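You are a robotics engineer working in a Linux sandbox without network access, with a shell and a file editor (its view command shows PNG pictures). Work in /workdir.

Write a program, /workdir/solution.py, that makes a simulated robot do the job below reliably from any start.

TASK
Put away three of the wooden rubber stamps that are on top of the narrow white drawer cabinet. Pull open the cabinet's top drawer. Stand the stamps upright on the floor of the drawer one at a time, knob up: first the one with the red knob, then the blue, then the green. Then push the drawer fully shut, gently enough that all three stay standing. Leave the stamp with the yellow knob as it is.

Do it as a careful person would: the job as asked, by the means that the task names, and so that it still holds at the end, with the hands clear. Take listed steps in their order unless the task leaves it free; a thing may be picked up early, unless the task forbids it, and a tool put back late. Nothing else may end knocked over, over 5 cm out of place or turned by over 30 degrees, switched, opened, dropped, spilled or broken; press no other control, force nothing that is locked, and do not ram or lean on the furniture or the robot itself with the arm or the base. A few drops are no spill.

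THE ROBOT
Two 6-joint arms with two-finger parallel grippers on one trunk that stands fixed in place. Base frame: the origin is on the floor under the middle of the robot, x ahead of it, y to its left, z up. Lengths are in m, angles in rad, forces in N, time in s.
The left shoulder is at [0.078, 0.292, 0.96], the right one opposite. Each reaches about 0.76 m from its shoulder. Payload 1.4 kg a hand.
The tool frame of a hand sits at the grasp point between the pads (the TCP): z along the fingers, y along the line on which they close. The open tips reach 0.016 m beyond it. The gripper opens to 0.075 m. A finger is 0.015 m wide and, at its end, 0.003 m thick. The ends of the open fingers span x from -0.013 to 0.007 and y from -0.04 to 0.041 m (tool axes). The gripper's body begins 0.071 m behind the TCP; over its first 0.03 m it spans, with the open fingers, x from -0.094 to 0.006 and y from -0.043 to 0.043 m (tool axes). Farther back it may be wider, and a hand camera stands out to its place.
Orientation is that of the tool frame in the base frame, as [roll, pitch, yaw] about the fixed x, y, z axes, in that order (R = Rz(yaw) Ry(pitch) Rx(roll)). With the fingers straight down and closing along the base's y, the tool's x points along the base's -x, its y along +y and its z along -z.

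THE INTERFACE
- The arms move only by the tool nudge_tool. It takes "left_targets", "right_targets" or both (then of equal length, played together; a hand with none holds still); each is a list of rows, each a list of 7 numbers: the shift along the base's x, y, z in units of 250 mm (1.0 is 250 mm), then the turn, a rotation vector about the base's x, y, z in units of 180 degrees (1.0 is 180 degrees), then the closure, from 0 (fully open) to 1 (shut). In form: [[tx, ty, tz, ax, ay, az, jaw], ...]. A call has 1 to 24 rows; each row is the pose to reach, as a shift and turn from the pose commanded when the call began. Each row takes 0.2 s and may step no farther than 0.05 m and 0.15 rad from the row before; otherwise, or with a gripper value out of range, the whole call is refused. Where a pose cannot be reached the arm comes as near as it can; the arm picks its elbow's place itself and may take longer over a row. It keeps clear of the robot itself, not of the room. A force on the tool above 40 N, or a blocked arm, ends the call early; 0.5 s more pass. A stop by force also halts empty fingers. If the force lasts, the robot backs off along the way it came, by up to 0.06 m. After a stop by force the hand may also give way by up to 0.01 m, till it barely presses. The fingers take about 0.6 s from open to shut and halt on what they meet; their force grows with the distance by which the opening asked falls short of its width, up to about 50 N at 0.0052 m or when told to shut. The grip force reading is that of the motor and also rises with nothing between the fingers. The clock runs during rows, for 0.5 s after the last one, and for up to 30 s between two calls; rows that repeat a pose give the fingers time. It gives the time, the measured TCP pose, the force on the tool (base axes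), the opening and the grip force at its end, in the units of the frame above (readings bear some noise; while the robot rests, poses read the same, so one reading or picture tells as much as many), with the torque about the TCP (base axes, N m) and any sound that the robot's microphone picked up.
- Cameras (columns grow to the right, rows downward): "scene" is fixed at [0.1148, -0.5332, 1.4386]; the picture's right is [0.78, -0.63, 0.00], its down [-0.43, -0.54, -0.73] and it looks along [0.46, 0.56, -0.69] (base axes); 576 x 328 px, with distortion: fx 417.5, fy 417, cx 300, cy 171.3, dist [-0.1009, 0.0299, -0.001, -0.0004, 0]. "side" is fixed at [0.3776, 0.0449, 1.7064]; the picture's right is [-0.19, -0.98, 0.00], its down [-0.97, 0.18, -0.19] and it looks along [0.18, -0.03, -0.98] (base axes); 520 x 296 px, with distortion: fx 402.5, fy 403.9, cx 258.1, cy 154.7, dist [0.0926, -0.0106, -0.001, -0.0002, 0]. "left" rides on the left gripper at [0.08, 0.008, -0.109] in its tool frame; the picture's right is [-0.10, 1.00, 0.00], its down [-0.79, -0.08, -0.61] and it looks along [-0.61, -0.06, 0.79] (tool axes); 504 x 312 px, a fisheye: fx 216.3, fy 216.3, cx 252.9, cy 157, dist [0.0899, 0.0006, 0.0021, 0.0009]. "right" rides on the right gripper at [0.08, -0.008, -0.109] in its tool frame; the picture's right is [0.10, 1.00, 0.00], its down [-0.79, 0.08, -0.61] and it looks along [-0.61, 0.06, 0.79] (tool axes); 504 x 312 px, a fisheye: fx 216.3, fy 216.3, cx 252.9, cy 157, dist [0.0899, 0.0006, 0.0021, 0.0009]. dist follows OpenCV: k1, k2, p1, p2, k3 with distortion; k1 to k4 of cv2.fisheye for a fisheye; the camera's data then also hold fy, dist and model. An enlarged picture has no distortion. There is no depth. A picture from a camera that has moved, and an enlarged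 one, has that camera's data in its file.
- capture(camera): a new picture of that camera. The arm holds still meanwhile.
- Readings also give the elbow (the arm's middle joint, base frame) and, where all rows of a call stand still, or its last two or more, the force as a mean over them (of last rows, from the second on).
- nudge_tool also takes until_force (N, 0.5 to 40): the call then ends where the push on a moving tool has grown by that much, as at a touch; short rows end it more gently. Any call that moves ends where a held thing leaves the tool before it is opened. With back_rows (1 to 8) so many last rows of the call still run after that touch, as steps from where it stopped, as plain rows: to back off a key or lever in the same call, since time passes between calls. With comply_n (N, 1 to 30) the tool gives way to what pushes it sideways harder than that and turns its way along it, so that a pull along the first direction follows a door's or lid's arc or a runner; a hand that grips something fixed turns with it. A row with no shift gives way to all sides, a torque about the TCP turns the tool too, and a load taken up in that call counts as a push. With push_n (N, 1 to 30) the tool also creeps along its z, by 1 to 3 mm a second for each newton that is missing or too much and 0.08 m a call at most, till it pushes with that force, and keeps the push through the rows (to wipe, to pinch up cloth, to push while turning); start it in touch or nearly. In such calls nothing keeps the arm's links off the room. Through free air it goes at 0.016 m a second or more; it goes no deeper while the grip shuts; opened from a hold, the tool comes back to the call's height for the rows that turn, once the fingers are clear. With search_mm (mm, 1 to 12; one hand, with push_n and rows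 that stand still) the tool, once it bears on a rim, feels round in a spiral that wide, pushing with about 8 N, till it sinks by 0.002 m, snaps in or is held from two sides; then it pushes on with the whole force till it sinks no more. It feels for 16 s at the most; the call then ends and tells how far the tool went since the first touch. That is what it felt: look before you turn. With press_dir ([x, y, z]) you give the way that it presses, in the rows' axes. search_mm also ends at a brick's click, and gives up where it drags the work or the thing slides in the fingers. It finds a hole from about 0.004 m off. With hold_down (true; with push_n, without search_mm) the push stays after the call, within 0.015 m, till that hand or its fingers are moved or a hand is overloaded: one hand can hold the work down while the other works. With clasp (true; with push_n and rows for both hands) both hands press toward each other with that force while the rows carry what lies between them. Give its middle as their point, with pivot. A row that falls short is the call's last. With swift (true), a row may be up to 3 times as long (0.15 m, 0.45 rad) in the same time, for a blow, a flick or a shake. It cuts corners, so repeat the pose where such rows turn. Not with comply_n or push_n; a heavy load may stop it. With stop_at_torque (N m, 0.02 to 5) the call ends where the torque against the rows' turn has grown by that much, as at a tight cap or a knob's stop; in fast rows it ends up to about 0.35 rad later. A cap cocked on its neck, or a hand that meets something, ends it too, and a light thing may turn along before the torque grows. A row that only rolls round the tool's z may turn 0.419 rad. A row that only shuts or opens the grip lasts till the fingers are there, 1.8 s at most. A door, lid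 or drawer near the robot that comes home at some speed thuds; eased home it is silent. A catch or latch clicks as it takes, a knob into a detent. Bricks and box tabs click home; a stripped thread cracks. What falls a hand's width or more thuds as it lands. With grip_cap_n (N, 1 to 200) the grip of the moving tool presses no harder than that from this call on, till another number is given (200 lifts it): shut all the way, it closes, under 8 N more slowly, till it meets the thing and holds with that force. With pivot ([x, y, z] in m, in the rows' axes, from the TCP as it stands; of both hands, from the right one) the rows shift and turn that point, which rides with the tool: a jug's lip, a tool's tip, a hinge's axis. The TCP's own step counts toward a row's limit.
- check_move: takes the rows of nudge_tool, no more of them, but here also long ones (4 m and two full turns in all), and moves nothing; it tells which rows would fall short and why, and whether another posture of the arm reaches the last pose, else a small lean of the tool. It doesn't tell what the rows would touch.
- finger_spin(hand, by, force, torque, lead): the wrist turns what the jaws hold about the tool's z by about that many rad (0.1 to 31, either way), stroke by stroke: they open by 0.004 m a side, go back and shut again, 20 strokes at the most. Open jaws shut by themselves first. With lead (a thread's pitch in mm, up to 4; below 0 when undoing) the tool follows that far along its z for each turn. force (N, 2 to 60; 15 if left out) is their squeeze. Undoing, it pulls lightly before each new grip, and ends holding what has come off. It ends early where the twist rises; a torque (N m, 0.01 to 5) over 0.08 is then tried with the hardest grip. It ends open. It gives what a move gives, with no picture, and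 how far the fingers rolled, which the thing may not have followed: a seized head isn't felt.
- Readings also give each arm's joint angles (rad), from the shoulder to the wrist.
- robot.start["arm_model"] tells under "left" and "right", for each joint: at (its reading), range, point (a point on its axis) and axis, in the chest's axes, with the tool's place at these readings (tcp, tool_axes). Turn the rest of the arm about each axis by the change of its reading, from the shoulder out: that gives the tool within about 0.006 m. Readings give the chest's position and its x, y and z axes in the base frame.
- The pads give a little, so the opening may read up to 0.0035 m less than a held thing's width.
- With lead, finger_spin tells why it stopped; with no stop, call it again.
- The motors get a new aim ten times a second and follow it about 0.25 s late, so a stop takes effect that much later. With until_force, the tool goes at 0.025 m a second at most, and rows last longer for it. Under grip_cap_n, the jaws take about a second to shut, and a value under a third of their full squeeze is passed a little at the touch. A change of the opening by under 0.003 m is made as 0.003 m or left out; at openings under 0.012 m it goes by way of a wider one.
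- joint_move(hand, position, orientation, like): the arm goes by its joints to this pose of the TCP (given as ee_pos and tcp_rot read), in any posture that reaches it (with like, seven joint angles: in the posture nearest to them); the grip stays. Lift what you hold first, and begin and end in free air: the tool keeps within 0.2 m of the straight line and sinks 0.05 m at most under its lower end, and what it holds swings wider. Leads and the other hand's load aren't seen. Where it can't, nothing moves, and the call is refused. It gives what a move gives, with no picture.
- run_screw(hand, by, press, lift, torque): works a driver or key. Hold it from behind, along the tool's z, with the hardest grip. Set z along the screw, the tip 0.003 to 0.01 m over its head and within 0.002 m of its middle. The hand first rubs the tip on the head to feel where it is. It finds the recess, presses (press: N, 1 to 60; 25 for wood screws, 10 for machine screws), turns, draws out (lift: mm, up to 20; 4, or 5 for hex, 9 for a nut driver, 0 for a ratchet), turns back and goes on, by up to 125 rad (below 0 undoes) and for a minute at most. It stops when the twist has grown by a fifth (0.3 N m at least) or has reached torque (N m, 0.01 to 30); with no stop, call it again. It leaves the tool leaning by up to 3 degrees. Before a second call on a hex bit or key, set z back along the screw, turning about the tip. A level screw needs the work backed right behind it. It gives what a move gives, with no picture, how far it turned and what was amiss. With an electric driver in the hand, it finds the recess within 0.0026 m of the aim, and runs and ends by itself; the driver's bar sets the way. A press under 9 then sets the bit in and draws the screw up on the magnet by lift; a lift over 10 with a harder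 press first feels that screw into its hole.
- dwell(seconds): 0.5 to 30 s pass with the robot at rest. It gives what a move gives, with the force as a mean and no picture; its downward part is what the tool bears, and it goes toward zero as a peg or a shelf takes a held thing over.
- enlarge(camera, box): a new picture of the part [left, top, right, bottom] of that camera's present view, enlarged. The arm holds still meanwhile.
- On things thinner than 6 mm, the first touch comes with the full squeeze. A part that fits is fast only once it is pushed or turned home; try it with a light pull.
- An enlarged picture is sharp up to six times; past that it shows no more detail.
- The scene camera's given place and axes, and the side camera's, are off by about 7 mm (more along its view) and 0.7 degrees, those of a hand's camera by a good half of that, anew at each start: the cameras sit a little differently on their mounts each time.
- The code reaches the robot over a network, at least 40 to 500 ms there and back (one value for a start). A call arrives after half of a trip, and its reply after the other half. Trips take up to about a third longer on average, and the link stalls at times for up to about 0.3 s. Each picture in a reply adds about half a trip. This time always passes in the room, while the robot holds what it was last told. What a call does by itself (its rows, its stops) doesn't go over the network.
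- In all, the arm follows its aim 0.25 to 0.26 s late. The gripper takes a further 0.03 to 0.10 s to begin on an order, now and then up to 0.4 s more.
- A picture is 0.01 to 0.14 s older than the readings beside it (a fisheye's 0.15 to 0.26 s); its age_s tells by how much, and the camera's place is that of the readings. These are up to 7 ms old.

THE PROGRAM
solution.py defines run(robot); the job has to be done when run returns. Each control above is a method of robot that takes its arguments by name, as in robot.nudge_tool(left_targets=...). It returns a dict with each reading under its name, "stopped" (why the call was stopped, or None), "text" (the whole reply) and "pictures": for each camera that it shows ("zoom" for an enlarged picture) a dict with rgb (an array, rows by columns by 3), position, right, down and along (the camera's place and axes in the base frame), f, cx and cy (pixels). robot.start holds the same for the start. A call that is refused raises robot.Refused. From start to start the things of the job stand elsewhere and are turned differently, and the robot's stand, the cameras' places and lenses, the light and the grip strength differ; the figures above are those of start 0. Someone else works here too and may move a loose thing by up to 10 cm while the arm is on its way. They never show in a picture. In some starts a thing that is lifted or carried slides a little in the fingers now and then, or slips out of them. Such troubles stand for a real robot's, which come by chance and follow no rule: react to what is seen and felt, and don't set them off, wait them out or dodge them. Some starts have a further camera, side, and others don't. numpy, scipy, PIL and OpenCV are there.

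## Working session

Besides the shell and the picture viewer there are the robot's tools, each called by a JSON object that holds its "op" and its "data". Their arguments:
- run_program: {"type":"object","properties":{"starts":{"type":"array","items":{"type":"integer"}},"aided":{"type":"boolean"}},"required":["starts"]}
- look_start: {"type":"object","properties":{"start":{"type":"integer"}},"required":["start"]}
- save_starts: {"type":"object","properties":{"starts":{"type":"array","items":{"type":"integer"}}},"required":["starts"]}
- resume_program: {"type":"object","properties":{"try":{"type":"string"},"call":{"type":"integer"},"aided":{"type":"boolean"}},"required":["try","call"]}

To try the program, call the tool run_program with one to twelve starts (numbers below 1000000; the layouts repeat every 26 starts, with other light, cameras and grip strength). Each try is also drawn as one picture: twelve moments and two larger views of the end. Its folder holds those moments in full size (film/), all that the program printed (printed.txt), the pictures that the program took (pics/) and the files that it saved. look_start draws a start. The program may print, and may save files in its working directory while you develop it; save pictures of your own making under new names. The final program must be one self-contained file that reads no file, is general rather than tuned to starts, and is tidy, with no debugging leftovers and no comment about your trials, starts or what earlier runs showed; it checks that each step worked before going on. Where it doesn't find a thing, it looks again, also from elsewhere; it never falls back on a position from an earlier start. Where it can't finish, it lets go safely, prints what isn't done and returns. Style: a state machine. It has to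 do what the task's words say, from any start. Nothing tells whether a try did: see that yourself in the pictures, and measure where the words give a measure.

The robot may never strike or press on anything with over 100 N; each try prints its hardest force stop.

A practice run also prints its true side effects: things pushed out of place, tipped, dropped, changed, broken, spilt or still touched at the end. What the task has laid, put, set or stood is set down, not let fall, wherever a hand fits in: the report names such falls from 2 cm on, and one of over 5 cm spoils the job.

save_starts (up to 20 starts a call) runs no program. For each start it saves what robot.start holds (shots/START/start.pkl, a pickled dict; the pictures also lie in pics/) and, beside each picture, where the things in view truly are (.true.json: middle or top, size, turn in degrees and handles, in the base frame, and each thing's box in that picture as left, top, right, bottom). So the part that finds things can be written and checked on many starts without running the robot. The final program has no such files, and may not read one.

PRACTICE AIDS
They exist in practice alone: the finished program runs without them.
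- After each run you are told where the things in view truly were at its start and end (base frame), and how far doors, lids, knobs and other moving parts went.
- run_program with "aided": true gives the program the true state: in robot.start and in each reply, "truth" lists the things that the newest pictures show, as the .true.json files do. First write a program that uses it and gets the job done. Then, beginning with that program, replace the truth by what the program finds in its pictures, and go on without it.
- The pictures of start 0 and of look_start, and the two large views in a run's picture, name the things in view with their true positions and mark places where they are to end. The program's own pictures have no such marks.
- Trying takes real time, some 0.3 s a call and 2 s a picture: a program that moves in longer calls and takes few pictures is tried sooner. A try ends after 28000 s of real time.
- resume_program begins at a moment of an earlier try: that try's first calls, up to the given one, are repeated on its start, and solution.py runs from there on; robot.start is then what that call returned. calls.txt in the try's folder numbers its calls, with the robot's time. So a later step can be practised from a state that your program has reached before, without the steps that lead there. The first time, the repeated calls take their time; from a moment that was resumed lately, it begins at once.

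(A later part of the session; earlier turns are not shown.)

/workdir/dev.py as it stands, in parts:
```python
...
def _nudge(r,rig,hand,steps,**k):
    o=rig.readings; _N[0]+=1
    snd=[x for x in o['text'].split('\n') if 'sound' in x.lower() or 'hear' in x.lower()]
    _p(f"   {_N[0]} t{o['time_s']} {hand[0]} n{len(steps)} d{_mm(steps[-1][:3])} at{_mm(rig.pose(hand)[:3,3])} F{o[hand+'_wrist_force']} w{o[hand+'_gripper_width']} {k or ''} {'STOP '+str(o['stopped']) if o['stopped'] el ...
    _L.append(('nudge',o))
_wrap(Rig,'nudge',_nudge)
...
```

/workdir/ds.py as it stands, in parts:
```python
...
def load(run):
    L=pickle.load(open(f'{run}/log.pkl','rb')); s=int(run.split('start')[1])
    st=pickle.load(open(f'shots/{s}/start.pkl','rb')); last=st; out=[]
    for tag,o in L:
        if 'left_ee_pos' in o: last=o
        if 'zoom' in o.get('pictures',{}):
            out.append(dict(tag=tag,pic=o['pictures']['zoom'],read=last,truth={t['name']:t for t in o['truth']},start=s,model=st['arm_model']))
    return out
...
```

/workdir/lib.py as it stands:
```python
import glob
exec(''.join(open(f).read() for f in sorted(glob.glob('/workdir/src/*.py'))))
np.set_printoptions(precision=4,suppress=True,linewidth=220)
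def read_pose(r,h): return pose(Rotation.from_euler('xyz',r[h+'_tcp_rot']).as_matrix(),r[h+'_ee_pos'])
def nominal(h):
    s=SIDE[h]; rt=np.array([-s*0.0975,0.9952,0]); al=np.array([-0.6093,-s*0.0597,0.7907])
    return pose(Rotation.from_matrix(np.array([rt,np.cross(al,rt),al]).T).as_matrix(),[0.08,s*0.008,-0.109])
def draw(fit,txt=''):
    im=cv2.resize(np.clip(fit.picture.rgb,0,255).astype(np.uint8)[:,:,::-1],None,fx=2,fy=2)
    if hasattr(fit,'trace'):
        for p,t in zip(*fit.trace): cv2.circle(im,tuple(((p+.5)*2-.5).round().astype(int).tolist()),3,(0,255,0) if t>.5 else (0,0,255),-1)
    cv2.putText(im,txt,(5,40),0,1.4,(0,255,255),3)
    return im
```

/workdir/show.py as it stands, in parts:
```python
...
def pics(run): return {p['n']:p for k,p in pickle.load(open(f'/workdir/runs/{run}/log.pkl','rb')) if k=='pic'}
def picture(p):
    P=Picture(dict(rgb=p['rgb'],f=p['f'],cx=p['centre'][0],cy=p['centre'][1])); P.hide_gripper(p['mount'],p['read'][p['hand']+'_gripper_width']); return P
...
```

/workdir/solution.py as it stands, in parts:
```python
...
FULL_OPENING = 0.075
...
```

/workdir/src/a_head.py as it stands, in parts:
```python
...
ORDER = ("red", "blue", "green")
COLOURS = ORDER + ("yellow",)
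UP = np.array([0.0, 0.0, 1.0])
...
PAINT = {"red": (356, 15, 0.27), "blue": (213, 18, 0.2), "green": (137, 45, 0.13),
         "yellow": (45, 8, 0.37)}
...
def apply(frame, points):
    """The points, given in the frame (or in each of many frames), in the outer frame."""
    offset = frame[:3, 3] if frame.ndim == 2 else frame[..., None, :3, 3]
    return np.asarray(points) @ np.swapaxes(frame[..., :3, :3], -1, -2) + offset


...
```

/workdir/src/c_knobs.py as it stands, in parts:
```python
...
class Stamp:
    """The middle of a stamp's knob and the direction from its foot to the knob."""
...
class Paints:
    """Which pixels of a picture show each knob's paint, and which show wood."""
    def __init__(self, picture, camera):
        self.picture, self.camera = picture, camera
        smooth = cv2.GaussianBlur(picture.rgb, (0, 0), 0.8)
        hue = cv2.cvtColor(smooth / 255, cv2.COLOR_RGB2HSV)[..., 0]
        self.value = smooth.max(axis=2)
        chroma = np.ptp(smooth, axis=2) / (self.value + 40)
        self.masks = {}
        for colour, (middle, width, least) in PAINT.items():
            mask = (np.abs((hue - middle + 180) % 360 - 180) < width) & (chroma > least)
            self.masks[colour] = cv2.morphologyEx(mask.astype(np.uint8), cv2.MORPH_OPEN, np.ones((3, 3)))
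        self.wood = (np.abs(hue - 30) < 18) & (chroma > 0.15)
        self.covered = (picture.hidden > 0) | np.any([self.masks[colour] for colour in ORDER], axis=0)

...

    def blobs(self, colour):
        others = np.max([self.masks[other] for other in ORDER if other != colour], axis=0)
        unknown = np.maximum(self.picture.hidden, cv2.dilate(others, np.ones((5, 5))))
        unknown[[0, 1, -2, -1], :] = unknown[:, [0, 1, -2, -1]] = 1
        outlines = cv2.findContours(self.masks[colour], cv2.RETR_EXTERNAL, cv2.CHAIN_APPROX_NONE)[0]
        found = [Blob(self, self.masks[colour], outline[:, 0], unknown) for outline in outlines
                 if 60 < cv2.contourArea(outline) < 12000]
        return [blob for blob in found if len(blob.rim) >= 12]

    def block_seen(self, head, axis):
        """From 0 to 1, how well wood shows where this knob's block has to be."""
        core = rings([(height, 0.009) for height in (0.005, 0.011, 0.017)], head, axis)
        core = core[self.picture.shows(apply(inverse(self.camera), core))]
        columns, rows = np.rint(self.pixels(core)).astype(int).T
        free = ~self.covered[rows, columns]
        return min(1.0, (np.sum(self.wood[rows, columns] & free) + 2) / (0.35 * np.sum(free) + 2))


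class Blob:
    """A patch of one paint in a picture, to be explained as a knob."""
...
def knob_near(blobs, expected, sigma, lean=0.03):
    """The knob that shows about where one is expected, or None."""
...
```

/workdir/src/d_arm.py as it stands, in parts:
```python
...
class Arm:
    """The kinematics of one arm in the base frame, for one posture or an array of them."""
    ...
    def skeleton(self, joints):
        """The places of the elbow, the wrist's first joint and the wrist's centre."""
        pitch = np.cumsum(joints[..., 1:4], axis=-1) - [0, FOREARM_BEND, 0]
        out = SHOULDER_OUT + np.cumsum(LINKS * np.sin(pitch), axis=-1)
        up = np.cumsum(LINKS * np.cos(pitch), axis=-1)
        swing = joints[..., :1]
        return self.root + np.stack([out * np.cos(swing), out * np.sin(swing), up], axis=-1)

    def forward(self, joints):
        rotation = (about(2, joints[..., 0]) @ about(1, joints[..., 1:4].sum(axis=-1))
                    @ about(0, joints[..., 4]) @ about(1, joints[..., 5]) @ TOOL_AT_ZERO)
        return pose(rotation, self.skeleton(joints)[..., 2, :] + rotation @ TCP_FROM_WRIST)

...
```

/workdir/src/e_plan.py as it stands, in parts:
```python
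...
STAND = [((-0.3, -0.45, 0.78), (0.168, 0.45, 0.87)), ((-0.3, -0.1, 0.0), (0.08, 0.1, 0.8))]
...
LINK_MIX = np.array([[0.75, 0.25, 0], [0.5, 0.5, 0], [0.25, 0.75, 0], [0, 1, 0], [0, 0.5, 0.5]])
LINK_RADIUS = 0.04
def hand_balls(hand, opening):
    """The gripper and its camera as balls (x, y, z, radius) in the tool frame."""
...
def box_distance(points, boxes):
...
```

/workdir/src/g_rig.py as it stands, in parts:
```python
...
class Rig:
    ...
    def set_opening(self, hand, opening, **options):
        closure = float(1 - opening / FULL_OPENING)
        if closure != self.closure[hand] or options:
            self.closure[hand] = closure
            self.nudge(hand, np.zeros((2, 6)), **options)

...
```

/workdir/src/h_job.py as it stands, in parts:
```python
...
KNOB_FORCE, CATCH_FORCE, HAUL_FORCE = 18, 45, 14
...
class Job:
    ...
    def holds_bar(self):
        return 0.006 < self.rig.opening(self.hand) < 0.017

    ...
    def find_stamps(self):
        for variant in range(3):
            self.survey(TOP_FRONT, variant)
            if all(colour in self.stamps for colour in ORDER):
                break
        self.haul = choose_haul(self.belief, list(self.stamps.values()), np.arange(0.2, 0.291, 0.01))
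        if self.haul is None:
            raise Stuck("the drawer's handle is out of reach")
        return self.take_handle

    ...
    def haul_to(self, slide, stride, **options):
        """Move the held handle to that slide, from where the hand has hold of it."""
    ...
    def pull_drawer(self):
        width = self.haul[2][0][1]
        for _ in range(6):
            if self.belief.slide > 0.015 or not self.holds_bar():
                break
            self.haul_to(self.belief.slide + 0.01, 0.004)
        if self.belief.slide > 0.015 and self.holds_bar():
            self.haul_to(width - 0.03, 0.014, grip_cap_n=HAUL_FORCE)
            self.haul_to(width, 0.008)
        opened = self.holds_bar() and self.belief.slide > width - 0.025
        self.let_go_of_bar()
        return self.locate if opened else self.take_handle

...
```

View /workdir/v/s.png

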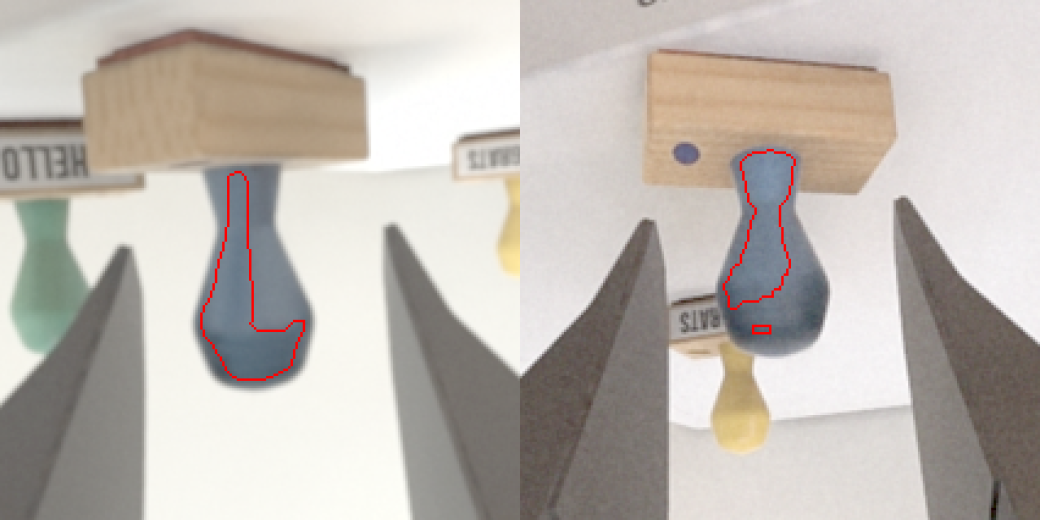

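```bash
cd /workdir/runs; head -c 900 010_start4/calls.txt; echo; for s in 0 3 4 5 7 8 11; do echo "start $s"; sed -n '/== pull_drawer/,/== locate/p' 010_start$s/log.txt | grep -v "==" | awk '{print $1,$4,$5,$8,$9,$10,$11,$12,$13,$14,$16,$17,$18,$19,$20}' | cut -c1-120; done
```

```text
1 0.2 s enlarge
2 0.6 s enlarge
3 2.5 s nudge_tool
4 4.0 s nudge_tool
5 4.2 s enlarge
6 15.6 s nudge_tool
7 15.8 s enlarge
8 18.4 s nudge_tool
9 22.2 s nudge_tool
10 22.4 s enlarge
11 24.1 s nudge_tool
12 24.3 s enlarge
13 26.3 s nudge_tool
14 27.2 s nudge_tool
15 28.5 s nudge_tool
16 29.8 s nudge_tool
17 31.1 s nudge_tool
18 32.5 s nudge_tool
19 36.8 s nudge_tool
20 38.8 s nudge_tool
21 40.1 s nudge_tool
22 41.6 s nudge_tool
23 45.9 s nudge_tool
24 48.4 s nudge_tool
25 51.2 s nudge_tool
26 51.4 s enlarge
27 53.9 s nudge_tool
28 55.5 s nudge_tool
29 55.6 s enlarge
30 57.4 s nudge_tool
31 58.9 s nudge_tool
32 59.8 s nudge_tool
33 60.7 s nudge_tool
34 61.6 s nudge_tool
35 61.8 s enlarge
36 63.5 s nudge_tool
37 64.6 s nudge_tool
38 65.8 s nudge_tool
39 68.7 s nudge_tool
40 70.0 s nudge_tool
41 71.3 s nudge_tool
42 74.4 s nudge_tool
43 76.3 s nudge_tool
44 76.5 s enlarge
45 78.5 s nudge_tool
start 0
16 n3 d[-9.6 at[-42.4 -1.0 -65.0] F[14.5, 5.6, -3.9] w0.0115     
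17 n3 d[-9.8 at[-50.6 -1.1 -65.2] F[10.2, 4.7, -2.3] w0.0115     
18 n3 d[-9.8 at[-62.7 -1.2 -64.5] F[7.9, 3.1, -2.3] w0.0115     
19 n17 d[-232.5 at[-282.5 -3.2 -59.4] F[3.7, -3.5, 1.7] w0.0122 14}    
20 n6 d[-46.2 at[-323.6 -3.7 -58.5] F[2.8, -3.7, 1.7] w0.0122     
21 n2 d[0.0 at[-333.9 -1.2 -61.7] F[3.1, -1.9, 3.5] w0.0346     
22 n4 d[-6.6 at[-367.5 -16.3 -28.6] F[0.0, -0.7, -5.7] w0.0342     
start 3
16 n3 d[-10.2 at[-42.7 3.3 -67.2] F[10.3, 8.0, -5.1] w0.0116     
17 n3 d[-9.9 at[-44.5 4.4 -66.9] F[15.9, 8.8, -10.2] w0.0116     
18 n3 d[-9.9 at[-46.3 5.7 -66.7] F[23.4, 11.7, -18.0] w0.0116     
19 n3 d[-10.0 at[-53.6 6.3 -66.9] F[17.8, 6.5, -11.3] w0.0116     
20 n3 d[-10.1 at[-76.5 4.9 -66.6] F[2.2, 0.8, 0.2] w0.0116     
21 n16 d[-213.3 at[-278.8 8.7 -64.2] F[4.6, 0.2, 0.4] w0.0136 14}    
22 n6 d[-41.4 at[-318.9 9.5 -64.4] F[4.9, 0.9, 2.0] w0.0126     
23 n2 d[0.0 at[-329.7 7.7 -66.4] F[2.3, -0.5, 2.2] w0.0337     
24 n4 d[-1.7 at[-349.3 -14.0 -29.3] F[1.6, 1.0, -4.5] w0.0337     
start 4
16 n3 d[-10.3 at[-43.5 4.1 -68.1] F[6.8, 6.0, -0.1] w0.0113     
17 n3 d[-10.0 at[-48.0 5.2 -67.8] F[11.3, 7.9, -4.9] w0.0113     
18 n3 d[-10.1 at[-55.3 5.9 -67.7] F[8.6, 3.1, -3.9] w0.0115     
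19 n18 d[-244.2 at[-289.3 12.3 -65.3] F[5.8, 0.9, 1.1] w0.0139 14}    
20 n6 d[-40.5 at[-331.1 12.6 -65.9] F[4.2, 1.7, 2.0] w0.0128     
21 n2 d[0.0 at[-342.1 9.7 -68.1] F[1.6, 1.3, 1.8] w0.034     
22 n4 d[-1.8 at[-360.0 -14.1 -30.5] F[1.8, 1.1, -5.1] w0.0338     
start 5
17 n3 d[-9.9 at[-40.6 3.2 -67.3] F[4.5, 4.6, 0.2] w0.0117     
18 n3 d[-10.0 at[-42.3 3.2 -66.8] F[10.0, 6.3, -2.4] w0.0117     
19 n3 d[-10.0 at[-44.1 3.0 -66.4] F[13.5, 6.4, -7.0] w0.0118     
20 n3 d[-10.0 at[-46.3 2.6 -66.4] F[16.5, 9.5, -9.5] w0.012     
21 n3 d[-10.0 at[-63.3 3.0 -66.1] F[7.2, 2.3, 0.1] w0.0123     
22 n15 d[-203.2 at[-267.5 0.0 -64.2] F[3.1, -2.0, 7.4] w0.0137 14}    
23 n4 d[-30.9 at[-298.5 -0.0 -65.1] F[4.5, -1.2, 5.4] w0.0129     
24 n2 d[0.0 at[-309.7 2.8 -66.6] F[3.1, -0.2, 3.5] w0.0341     
25 n4 d[-1.3 at[-328.9 -14.2 -29.7] F[1.0, 2.6, -4.3] w0.0339     
start 7
16 n3 d[-9.9 at[-44.2 0.9 -66.4] F[11.6, 8.1, -3.7] w0.0118     
17 n3 d[-10.0 at[-52.6 0.9 -65.9] F[11.7, 9.1, -6.7] w0.0118     
18 n3 d[-10.0 at[-63.1 1.0 -66.2] F[6.2, 2.9, -0.9] w0.0118     
19 n17 d[-226.9 at[-271.8 2.9 -62.0] F[4.4, 0.4, 0.1] w0.0123 14}    
20 n7 d[-48.4 at[-315.0 3.5 -61.9] F[4.3, -2.1, 3.3] w0.0123     
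21 n2 d[0.0 at[-325.9 6.0 -63.5] F[2.2, -0.3, 1.5] w0.0344     
22 n4 d[-2.4 at[-350.3 -21.7 -30.7] F[2.0, 0.1, -4.8] w0.0342     
start 8
16 n3 d[-10.5 at[-44.6 2.4 -70.5] F[11.1, 10.7, -5.6] w0.0112     
17 n3 d[-10.0 at[-52.4 3.2 -70.2] F[14.1, 10.0, -8.6] w0.0114     
18 n3 d[-10.1 at[-63.0 3.6 -69.9] F[9.0, 7.7, -7.3] w0.0117     
19 n15 d[-208.0 at[-262.1 11.9 -69.0] F[5.5, 6.9, -11.3] w0.0136 14}    
20 n5 d[-39.3 at[-299.4 12.9 -69.2] F[3.7, 4.1, -3.6] w0.013     
21 n2 d[0.0 at[-308.8 2.5 -74.1] F[2.4, 1.5, -2.6] w0.0341     
22 n4 d[-3.1 at[-322.0 -19.3 -33.3] F[0.5, 2.3, -6.1] w0.0339     
start 11
16 n3 d[-10.0 at[-41.0 2.0 -67.1] F[10.7, 5.9, -2.0] w0.012     
17 n3 d[-10.0 at[-42.5 2.4 -66.9] F[14.2, 7.3, -7.2] w0.012     
18 n3 d[-10.0 at[-44.1 2.4 -66.6] F[19.3, 11.6, -15.7] w0.012     
19 n3 d[-10.0 at[-49.4 2.2 -66.9] F[18.2, 8.5, -13.6] w0.012     
20 n3 d[-10.0 at[-71.9 2.3 -66.2] F[5.3, 1.6, -0.4] w0.012     
21 n17 d[-229.2 at[-296.2 3.7 -66.2] F[1.8, -3.0, 3.5] w0.0126 14}    
22 n5 d[-34.4 at[-327.9 3.8 -66.3] F[2.6, -3.5, 0.1] w0.0124     
23 n2 d[0.0 at[-340.2 6.3 -68.2] F[2.2, -0.5, 1.9] w0.0344     
24 n4 d[-2.9 at[-347.3 0.6 -61.8] F[2.7, 1.4, -5.1] w0.0344     
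```

```bash
cd /workdir/runs; for s in 4 5 7 8 11; do echo "start $s"; sed -n '/== push_drawer/,/== finish/p' 010_start$s/log.txt | grep -v "==" | cut -c1-190; done
```

```text
start 4
   110 t189.0 r n14 d[138.5 -1.1 3.7] at[-209.7 -1.6 -67.3] F[-2.2, 0.0, 3.3] w0.0124   
   111 t192.3 r n13 d[127.2 -1.4 3.5] at[-78.5 -2.9 -67.8] F[-2.2, 0.0, 1.0] w0.0122   
   112 t194.5 r n7 d[25.6 -0.2 0.7] at[-47.2 -1.5 -68.1] F[-1.7, -1.3, 1.2] w0.012 {'grip_cap_n': 45}  
   113 t196.4 r n5 d[8.4 0.3 -0.4] at[-42.6 -3.4 -67.9] F[3.0, 2.1, -1.2] w0.012 {'until_force': 22} STOP stopped in row 5 (right hand): the force on the tool changed by as much as was asked
   114 t198.3 r n5 d[8.0 -0.1 0.2] at[-42.3 -4.0 -68.1] F[0.5, 1.8, 1.5] w0.012 {'until_force': 22} STOP stopped in row 5 (right hand): the force on the tool changed by as much as was asked;
   115 t200.2 r n5 d[8.1 -0.0 0.1] at[-42.3 -3.9 -67.8] F[1.9, 3.0, -2.4] w0.012 {'until_force': 22} STOP stopped in row 5 (right hand): the force on the tool changed by as much as was asked
   116 t201.5 r n2 d[0.0 0.0 0.0] at[-42.4 -3.8 -67.9] F[0.6, 0.5, -1.2] w0.0338   
   117 t203.0 r n4 d[-19.8 -7.9 46.0] at[-63.3 -14.9 -30.6] F[2.2, 1.8, -4.2] w0.0338   
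start 5
   118 t212.2 r n24 d[231.2 4.3 -5.3] at[-82.6 0.1 -69.2] F[-6.9, -4.2, 5.8] w0.0125   
   119 t214.6 r n8 d[30.4 0.6 -1.0] at[-44.1 0.1 -69.5] F[-1.8, 0.3, 0.2] w0.0116 {'grip_cap_n': 45}  
   120 t216.4 r n5 d[7.6 -0.1 0.3] at[-36.9 0.8 -69.8] F[-10.5, -6.5, 7.9] w0.0114 {'until_force': 22}   heard: click
   121 t218.2 r n5 d[7.8 0.0 -0.0] at[-36.2 1.0 -69.9] F[-12.1, -6.7, 9.0] w0.0116 {'until_force': 22}  
   122 t220.1 r n5 d[8.0 0.2 -0.4] at[-37.2 0.8 -69.4] F[-1.6, -0.9, 0.2] w0.0114 {'until_force': 22} STOP stopped in row 5 (right hand): the force on the tool changed by as much as was aske
   123 t221.5 r n2 d[0.0 0.0 0.0] at[-37.1 1.1 -69.4] F[-1.5, 0.2, 0.6] w0.0335   
   124 t223.1 r n4 d[-11.7 -6.2 48.1] at[-50.6 -8.3 -28.8] F[4.7, 2.3, -6.0] w0.0335   
start 7
   112 t229.4 r n13 d[128.9 1.3 -0.8] at[-196.3 1.8 -68.2] F[-4.2, -5.1, 8.8] w0.0123   
   113 t233.5 r n12 d[119.1 1.1 -0.6] at[-75.2 1.9 -69.6] F[-5.7, -3.6, 6.7] w0.0118   
   114 t235.8 r n6 d[23.4 0.1 0.0] at[-50.9 2.1 -70.2] F[-6.9, -2.9, 5.2] w0.0115 {'grip_cap_n': 45}  
   115 t237.8 r n5 d[7.9 0.0 0.0] at[-43.0 2.3 -69.9] F[-2.0, 0.8, 1.2] w0.0115 {'until_force': 22}  
   116 t239.9 r n5 d[7.8 -0.0 0.1] at[-34.4 2.4 -70.0] F[-2.5, -0.5, 1.0] w0.0115 {'until_force': 22}   heard: click
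   117 t241.7 r n5 d[7.9 -0.0 0.1] at[-33.2 2.6 -70.1] F[-4.3, -3.0, 3.7] w0.0115 {'until_force': 22} STOP stopped in row 4 (right hand): the force on the tool changed by as much as was aske
   118 t243.8 r n2 d[0.0 0.0 0.0] at[-33.7 3.0 -70.0] F[0.0, 0.5, 0.3] w0.0344   
   119 t245.6 r n4 d[-15.5 -16.2 43.9] at[-54.2 -15.8 -34.7] F[6.2, 5.0, -7.7] w0.0344   
start 8
   174 t289.4 r n23 d[227.0 -0.9 8.0] at[-75.7 -4.6 -69.8] F[-5.1, -4.4, 7.7] w0.0121   
   175 t291.4 r n6 d[22.7 -0.1 0.8] at[-48.5 -3.6 -69.5] F[-0.4, -2.4, 1.8] w0.0117 {'grip_cap_n': 45}   heard: click
   176 t292.9 r n5 d[8.6 0.6 -0.5] at[-45.8 -5.1 -69.7] F[1.1, 1.7, -0.7] w0.0119 {'until_force': 22} STOP stopped in row 4 (right hand): the force on the tool changed by as much as was aske
   177 t294.6 r n5 d[8.2 -0.0 0.2] at[-44.6 -7.1 -69.9] F[2.5, 2.6, -1.8] w0.0119 {'until_force': 22} STOP stopped in row 5 (right hand): the force on the tool changed by as much as was aske
   178 t296.4 r n5 d[8.2 0.0 0.2] at[-44.4 -7.2 -70.0] F[1.2, 2.8, -2.2] w0.0119 {'until_force': 22} STOP stopped in row 5 (right hand): the force on the tool changed by as much as was asked
   179 t297.7 r n2 d[0.0 0.0 0.0] at[-46.5 -8.3 -72.0] F[1.0, 1.9, -1.0] w0.0339   
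   180 t299.3 r n4 d[-18.7 -15.2 45.3] at[-65.4 -24.4 -33.4] F[2.8, 3.1, -6.5] w0.0339   
start 11
   110 t183.3 r n13 d[126.0 0.1 -0.1] at[-210.7 -4.8 -71.2] F[-3.4, -2.1, 6.9] w0.0124   
   111 t186.5 r n13 d[125.9 0.2 -0.1] at[-80.1 -5.5 -71.4] F[-6.7, -4.1, 6.8] w0.0124   
   112 t188.2 r n5 d[20.0 0.0 0.0] at[-58.6 -5.3 -71.5] F[-6.6, -5.3, 7.1] w0.012 {'grip_cap_n': 45}  
   113 t189.8 r n5 d[8.0 0.0 0.0] at[-42.0 -3.2 -70.7] F[1.9, -0.3, 0.3] w0.012 {'until_force': 22}   heard: click
   114 t191.4 r n5 d[8.1 0.1 0.0] at[-39.5 -5.5 -71.3] F[-7.6, -6.2, 5.8] w0.012 {'until_force': 22}  
   115 t193.1 r n5 d[8.0 -0.0 0.0] at[-39.3 -5.4 -71.1] F[1.4, 1.3, 0.2] w0.012 {'until_force': 22} STOP stopped in row 5 (right hand): the force on the tool changed by as much as was asked;
   116 t194.3 r n2 d[0.0 0.0 0.0] at[-40.8 -6.3 -72.9] F[-2.5, -1.9, 1.5] w0.034   
   117 t195.7 r n4 d[-11.2 -12.5 47.1] at[-55.8 -20.1 -33.0] F[6.0, 3.5, -7.1] w0.034   
```

```bash
cd /workdir; cat > t7.py <<'E'
import pickle
L=[o for k,o in pickle.load(open('runs/010_start11/log.pkl','rb')) if k=='nudge']
for o in L:
    if 'heard' in o['text']: print(o.keys()); print(o['text']); print(repr(o.get('heard'))); break
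import glob,collections,re
C=collections.Counter()
for f in glob.glob('runs/010*/log.pkl'):
    for k,o in pickle.load(open(f,'rb')):
        if k=='nudge':
            for l in o['text'].split('\n'):
                if not re.match(r'(left_|right_|time_s|chest)',l): C[re.sub(r'[-\d.]+','#',l)[:260]]+=1
for l,c in C.most_common(): print(c,l)
E
python3 t7.py; sed -n '/== let_go/,/== approach/p' runs/010_start11/log.txt | head -12 | cut -c1-200
```

```text
dict_keys(['stopped', 'text', 'time_s', 'left_ee_pos', 'left_tcp_rot', 'left_wrist_force', 'left_ft_torque', 'left_gripper_width', 'left_finger_force', 'left_joint angles', 'left_elbow', 'right_ee_pos', 'right_tcp_rot', 'right_wrist_force', 'right_ft_torque', 'right_gripper_width', 'right_finger_force', 'right_joint angles', 'right_elbow', "right joints allow a turn about the tool's z of", 'chest position', 'chest axes', 'heard', 'pictures'])
time_s: 189.8
left_ee_pos: [0.3325, 0.3313, 0.9579]
left_tcp_rot: [-3.14, 0.185, 3.14]
left_wrist_force: [1.5, -0.2, 0.1]
left_ft_torque: [0.04, 0.0, 0.03]
left_gripper_width: 0.075
left_finger_force: 0.0
left_joint angles: [-0.11, 0.009, 0.0, 1.89, 1.059, 1.548, -0.11]
left_elbow: [0.082, 0.302, 1.224]
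right_ee_pos: [0.5546, 0.0296, 0.552]
right_tcp_rot: [-2.498, 0.468, -1.283]
right_wrist_force: [1.9, -0.3, 0.3]
right_ft_torque: [-0.12, -0.02, 0.42]
right_gripper_width: 0.012
right_finger_force: 44.3
right_joint angles: [0.607, 1.648, 0.0, 1.054, -0.325, 1.417, -1.03]
right_elbow: [0.292, -0.1379, 0.9401]
right joints allow a turn about the tool's z of: [3.142, -1.047]
chest position: [0.0002, 0.0001, 0.96]
chest axes: [[1.0, 0.0, -0.0002], [0.0, 1.0, -0.0001], [0.0002, 0.0001, 1.0]]
heard: click
'click'
423 left joints allow a turn about the tool's z of: [#, #]
315 right joints allow a turn about the tool's z of: [#, #]
9 stopped in row # (right hand): the force on the tool changed by as much as was asked; the commanded pose now lies on the row's line, as far along as the tool got
5 heard: click
1 stopped in row # (right hand): the held thing left the tool; the commanded pose is now the measured one
1 right hand out of reach, approached as far as the arm can: row # (row #: the arm would meet the robot's body; short by # m and # rad)
== let_go_of_bar red right
   23 t39.3 r n2 d[0.0 0.0 0.0] at[-340.2 6.3 -68.2] F[2.2, -0.5, 1.9] w0.0344   
   24 t40.4 r n4 d[-2.9 -12.8 48.2] at[-347.3 0.6 -61.8] F[2.7, 1.4, -5.1] w0.0344   
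== locate red right
   25 t44.7 r n14 d[209.2 -59.0 320.7] at[-157.2 -64.4 259.1] F[-5.5, -5.1, -1.1] w0.0342   
   26 t47.2 r n9 d[-111.1 -299.2 69.4] at[-268.0 -364.0 326.4] F[-1.7, -0.3, -2.6] w0.0342   
   27 t50.2 l n11 d[280.6 -206.0 0.0] at[13.3 93.2 336.7] F[-2.1, 1.1, -0.5] w0.075   
   28 t52.0 l n6 d[0.1 -0.4 -194.4] at[15.7 90.9 141.7] F[2.5, 0.3, 3.1] w0.075   
   29 LOOK l ok=True sup0.92 n249 ch[-1.1 3.3 -2.7 -0.0] [0.1 1.5 3.6] slide0.287
   seen b:[64.4 5.8 45.4] ax[0. 0. 1.] m0.96 s2.3 g:[93.8 -64.8 45.5] ax[-0. -0.  1.] m0.98 s2.9 r:[99.3 75.5 45.3] ax[-0. -0.  1.] m0.97 s2.3 y:[165.6 -0.7 45.3] ax[0. 0. 1.] m0.87 s3.3
== approach red left
== let_go_of_bar None right
```

```bash
cd /workdir; cat > t7.py <<'E'
from show import *
L=[o for k,o in pickle.load(open('runs/010_start11/log.pkl','rb')) if k=='nudge']
st=pickle.load(open('shots/11/start.pkl','rb'))
arm=Arm(st['arm_model']['right'],st['chest position'])
for i,o in enumerate(L):
    if 'out of reach' in o['text']:
        print([k for k in o.keys()]); print(o['text'].split('\n')[0], o['stopped'])
        print([l for l in o['text'].split('\n') if 'reach' in l])
        for p in L[i-2:i+2]:
            q=np.array(p['right_joint angles'])[[0,1,3,4,5,6]]
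            print(p['right_ee_pos'],p['right_tcp_rot'],q); sk=arm.skeleton(q); print(sk)
            links=LINK_MIX@sk; print('links',box_distance(links,STAND)-LINK_RADIUS)
            b=hand_balls('right',0.034); b=b[b[:,3]>0.011]; d=box_distance(apply(arm.forward(q),b[:,:3]),STAND)-b[:,3]; print('hand',d.min(),b[d.argmin()],apply(arm.forward(q),b[d.argmin(),:3]))
E
python3 t7.py; ls runs/010_start11/film
```

```text
['stopped', 'text', 'time_s', 'left_ee_pos', 'left_tcp_rot', 'left_wrist_force', 'left_ft_torque', 'left_gripper_width', 'left_finger_force', 'left_joint angles', 'left_elbow', 'right_ee_pos', 'right_tcp_rot', 'right_wrist_force', 'right_ft_torque', 'right_gripper_width', 'right_finger_force', 'right_joint angles', 'right_elbow', 'right hand out of reach, approached as far as the arm can', "right joints allow a turn about the tool's z of", 'chest position', 'chest axes', 'pictures']
time_s: 40.4 None
["right hand out of reach, approached as far as the arm can: row 2 (row 2: the arm would meet the robot's body; short by 0.011 m and 0.0 rad)"]
[0.2679, 0.036, 0.5561] [-2.969, 0.518, -1.524] [ 1.014  1.286  1.965 -0.637  1.435 -0.52 ]
[[ 0.2045 -0.0678  1.0342]
 [ 0.2218 -0.0399  0.7841]
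 [ 0.2415 -0.0083  0.7202]]
links [0.0695 0.0198 0.0095 0.0138 0.0295]
hand 0.05564300142676503 [-0.044  0.    -0.165  0.04 ] [ 0.2417 -0.0076  0.7191]
[0.2557, 0.0384, 0.5542] [-3.002, 0.518, -1.511] [ 1.033  1.288  1.965 -0.623  1.41  -0.517]
[[ 0.2001 -0.065   1.0337]
 [ 0.2167 -0.0372  0.7836]
 [ 0.2353 -0.0061  0.719 ]]
links [0.0674 0.0159 0.0046 0.0087 0.0247]
hand 0.051638489423945715 [-0.044  0.    -0.165  0.04 ] [ 0.2354 -0.0054  0.7179]
[0.2486, 0.0327, 0.5607] [-3.026, 0.518, -1.51] [ 1.033  1.257  2.011 -0.625  1.388 -0.522]
[[ 0.1989 -0.0671  1.0415]
 [ 0.2135 -0.0425  0.7909]
 [ 0.2317 -0.0121  0.7259]]
links [0.0742 0.02   0.0019 0.0055 0.0187]
hand 0.04434510929765793 [-0.044  0.    -0.165  0.04 ] [ 0.2318 -0.0114  0.7248]
[0.4411, -0.0308, 0.8806] [3.052, 0.391, -2.883] [0.602 0.59  1.466 0.688 1.616 0.318]
[[ 0.1975 -0.2054  1.1794]
 [ 0.3992 -0.0668  1.1182]
 [ 0.4228 -0.0506  1.05  ]]
links [0.2648 0.2678 0.2795 0.2992 0.2839]
hand 0.16170603737946626 [ 0.085 -0.008 -0.115  0.018] [ 0.3274 -0.0793  0.9529]
00_0s.png
01_26s.png
02_38s.png
03_56s.png
04_69s.png
05_86s.png
06_101s.png
07_123s.png
08_137s.png
09_161s.png
10_180s.png
11_202s.png
```

```bash
cd /workdir; python3 - <<'E'
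import re
p='src/c_knobs.py'; s=open(p).read()
old=s[s.index("        self.masks = {}\n"):s.index("        self.wood =")]
new='''        self.strengths = {colour: chroma / least * (np.abs((hue - middle + 180) % 360 - 180) < width)
                          for colour, (middle, width, least) in PAINT.items()}
        self.masks = {colour: self.mask(colour, 1.0) for colour in COLOURS}
'''
s=s.replace(old,new)
old=s[s.index("    def blobs(self, colour):"):s.index("    def block_seen")]
new='''    def mask(self, colour, level):
        mask = (self.strengths[colour] > level).astype(np.uint8)
        return cv2.morphologyEx(mask, cv2.MORPH_OPEN, np.ones((3, 3)))

    def blobs(self, colour):
        """The patches of that paint, also as they grow into paler parts where a knob is glossy or dark."""
        others = np.max([self.masks[other] for other in ORDER if other != colour], axis=0)
        unknown = np.maximum(self.picture.hidden, cv2.dilate(others, np.ones((5, 5))))
        unknown[[0, 1, -2, -1], :] = unknown[:, [0, 1, -2, -1]] = 1
        found, explained = [], np.zeros_like(unknown)
        for level in (1.0, 0.7, 0.45) if colour in ORDER else (1.0,):
            mask = self.mask(colour, level)
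            for outline in cv2.findContours(mask, cv2.RETR_EXTERNAL, cv2.CHAIN_APPROX_NONE)[0]:
                if 60 < cv2.contourArea(outline) < 12000:
                    patch = cv2.fillPoly(np.zeros_like(mask), [outline], 1) > 0
                    if self.masks[colour][patch].mean() > 0.2 and explained[patch].mean() < 0.85:
                        found.append(Blob(self, mask, outline[:, 0], unknown))
                        explained[patch] = 1
        return [blob for blob in found if len(blob.rim) >= 12]

'''
s=s.replace(old,new); open(p,'w').write(s)
p='dev.py'; s=open(p).read()
s=s.replace("_L.append(('nudge',o))","_L.append(('nudge',dict(o,hand=hand,steps=np.array(steps),opts=k,n=_N[0])))")
s=s.replace("""    snd=[x for x in o['text'].split('\\n') if 'sound' in x.lower() or 'hear' in x.lower()]""","""    snd=[x[:150] for x in o['text'].split('\\n') if 'out of reach' in x or 'hear' in x.lower()]""")
open(p,'w').write(s)
E
cat > t6.py <<'E'
from show import *
import re,time
# all 'near' looks
for f in sorted(glob.glob('runs/010*/log.txt')):
    run=f.split('/')[1]; ps=pics(run); n=None; out=[]
    for l in open(f):
        if l.startswith('=='): colour=l.split()[2]
        if ' LOOK ' in l: n=int(l.split()[0])
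        if l.startswith('   near'):
            exp=np.array(re.findall(r'exp \[(.*)\]',l)[0].split(),float)/1000
            p=ps[n]; t=time.time(); pa=Paints(picture(p),p['pose']@p['mount']); b=pa.blobs(colour); s=knob_near(b,Stamp(exp,UP),0.003)
            old=re.findall(r' m([\d.]+)',l)
            out.append(f"{colour[0]}{len(b)}:{old[0] if old else 'None'}>{'None' if s is None else '%.2f'%s.match}"+('' if s is None else str(((s.head-exp)*1000).round().astype(int))))
    print(run,*out[:12])
E
export OMP_NUM_THREADS=1; python3 t6.py
```

```text
010_start0 r1:0.94>0.94[2 0 0] r1:0.92>0.93[ 6 -1  1] b2:0.92>0.96[ 0 -1  0] b2:None>0.89[ 4 -3  1] b1:0.94>0.94[ 2 -2 -1] b2:None>0.91[ 3 -3  2] b2:0.91>0.97[ 0 -1  0] b2:None>0.88[ 3 -3  1] b1:0.94>0.94[ 3 -2 -1] b2:None>0.90[ 4 -3  1] b1:0.94>0.94[ 2 -1 -1] b3:None>0.95[ 3 -3  1]
010_start11 r1:0.94>0.94[2 0 0] r1:0.93>0.93[ 3 -1  1] b1:0.92>0.93[ 1  0 -1] b2:0.75>0.95[ 4 -1  0] g1:0.97>0.97[ 1  0 -1] g1:0.88>0.88[4 2 0]
010_start2
010_start3 r3:0.96>0.96[-1  0 -1] r1:0.95>0.95[ 3  2 -1] b3:0.96>0.96[ 1  1 -1] b4:0.95>0.98[2 1 0]
010_start4 r1:0.97>0.97[ 0  0 -1] r1:0.94>0.94[ 4  0 -2] b1:0.97>0.97[ 1  0 -1] b2:0.93>0.98[ 3 -1 -1] g1:0.95>0.96[0 0 0] g2:0.94>0.95[ 1  0 -1]
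010_start5 r3:0.96>0.96[0 0 0] r1:0.92>0.92[ 3  0 -1] b1:0.96>0.96[1 0 0] b2:0.94>0.97[ 0 -1  0] g3:0.95>0.95[ 1  0 -1] g1:0.93>0.93[ 4  2 -2]
010_start7 r1:0.97>0.97[1 0 0] r1:0.95>0.95[4 0 0] b1:0.96>0.95[0 0 0] b2:0.93>0.93[ 4 -1 -2] g1:0.96>0.96[0 0 1] g1:0.93>0.93[ 2 -1  1]
010_start8 r3:0.94>0.94[0 0 0] r1:0.94>0.94[ 3  1 -1] b1:0.96>0.96[ 1  0 -1] b2:None>0.91[ 4 -2 -3] b1:0.95>0.95[ 1  0 -1] b2:None>0.90[ 4 -2 -2] b1:0.95>0.95[ 1  0 -1] b2:None>0.92[ 4 -2 -3] b1:0.95>0.95[ 1  0 -1] b3:None>0.91[ 4 -2 -2] b1:0.95>0.95[ 1  0 -1] b2:None>0.91[ 4 -2 -2]
```

```bash
cd /workdir; python3 - <<'E'
p='src/g_rig.py'; s=open(p).read()
s=s.replace("closure = float(1 - opening / FULL_OPENING)","closure = float(max(1 - opening / FULL_OPENING, 0))")
open(p,'w').write(s)
p='src/h_job.py'; s=open(p).read()
old=s[s.index("        for _ in range(6):\n            if self.belief.slide > 0.015"):s.index("        opened =")]
new='''        for _ in range(12):
            if self.belief.slide > 0.03 or not self.holds_bar():
                break
            self.haul_to(self.belief.slide + 0.012, 0.005)
        if self.belief.slide > 0.03 and self.holds_bar():
            if self.haul_to(width - 0.03, 0.014, grip_cap_n=HAUL_FORCE):
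                self.haul_to(width, 0.008)
'''
s=s.replace(old,new); s=s.replace("np.arange(0.2, 0.291, 0.01)","np.arange(0.2, 0.271, 0.01)")
open(p,'w').write(s)
E
cat > mk.sh <<'E'
cd /workdir; cat src/*.py dev.py > solution.py; python3 -c "import ast;ast.parse(open('solution.py').read())"
E
sh mk.sh
```

```text
(no output)
```

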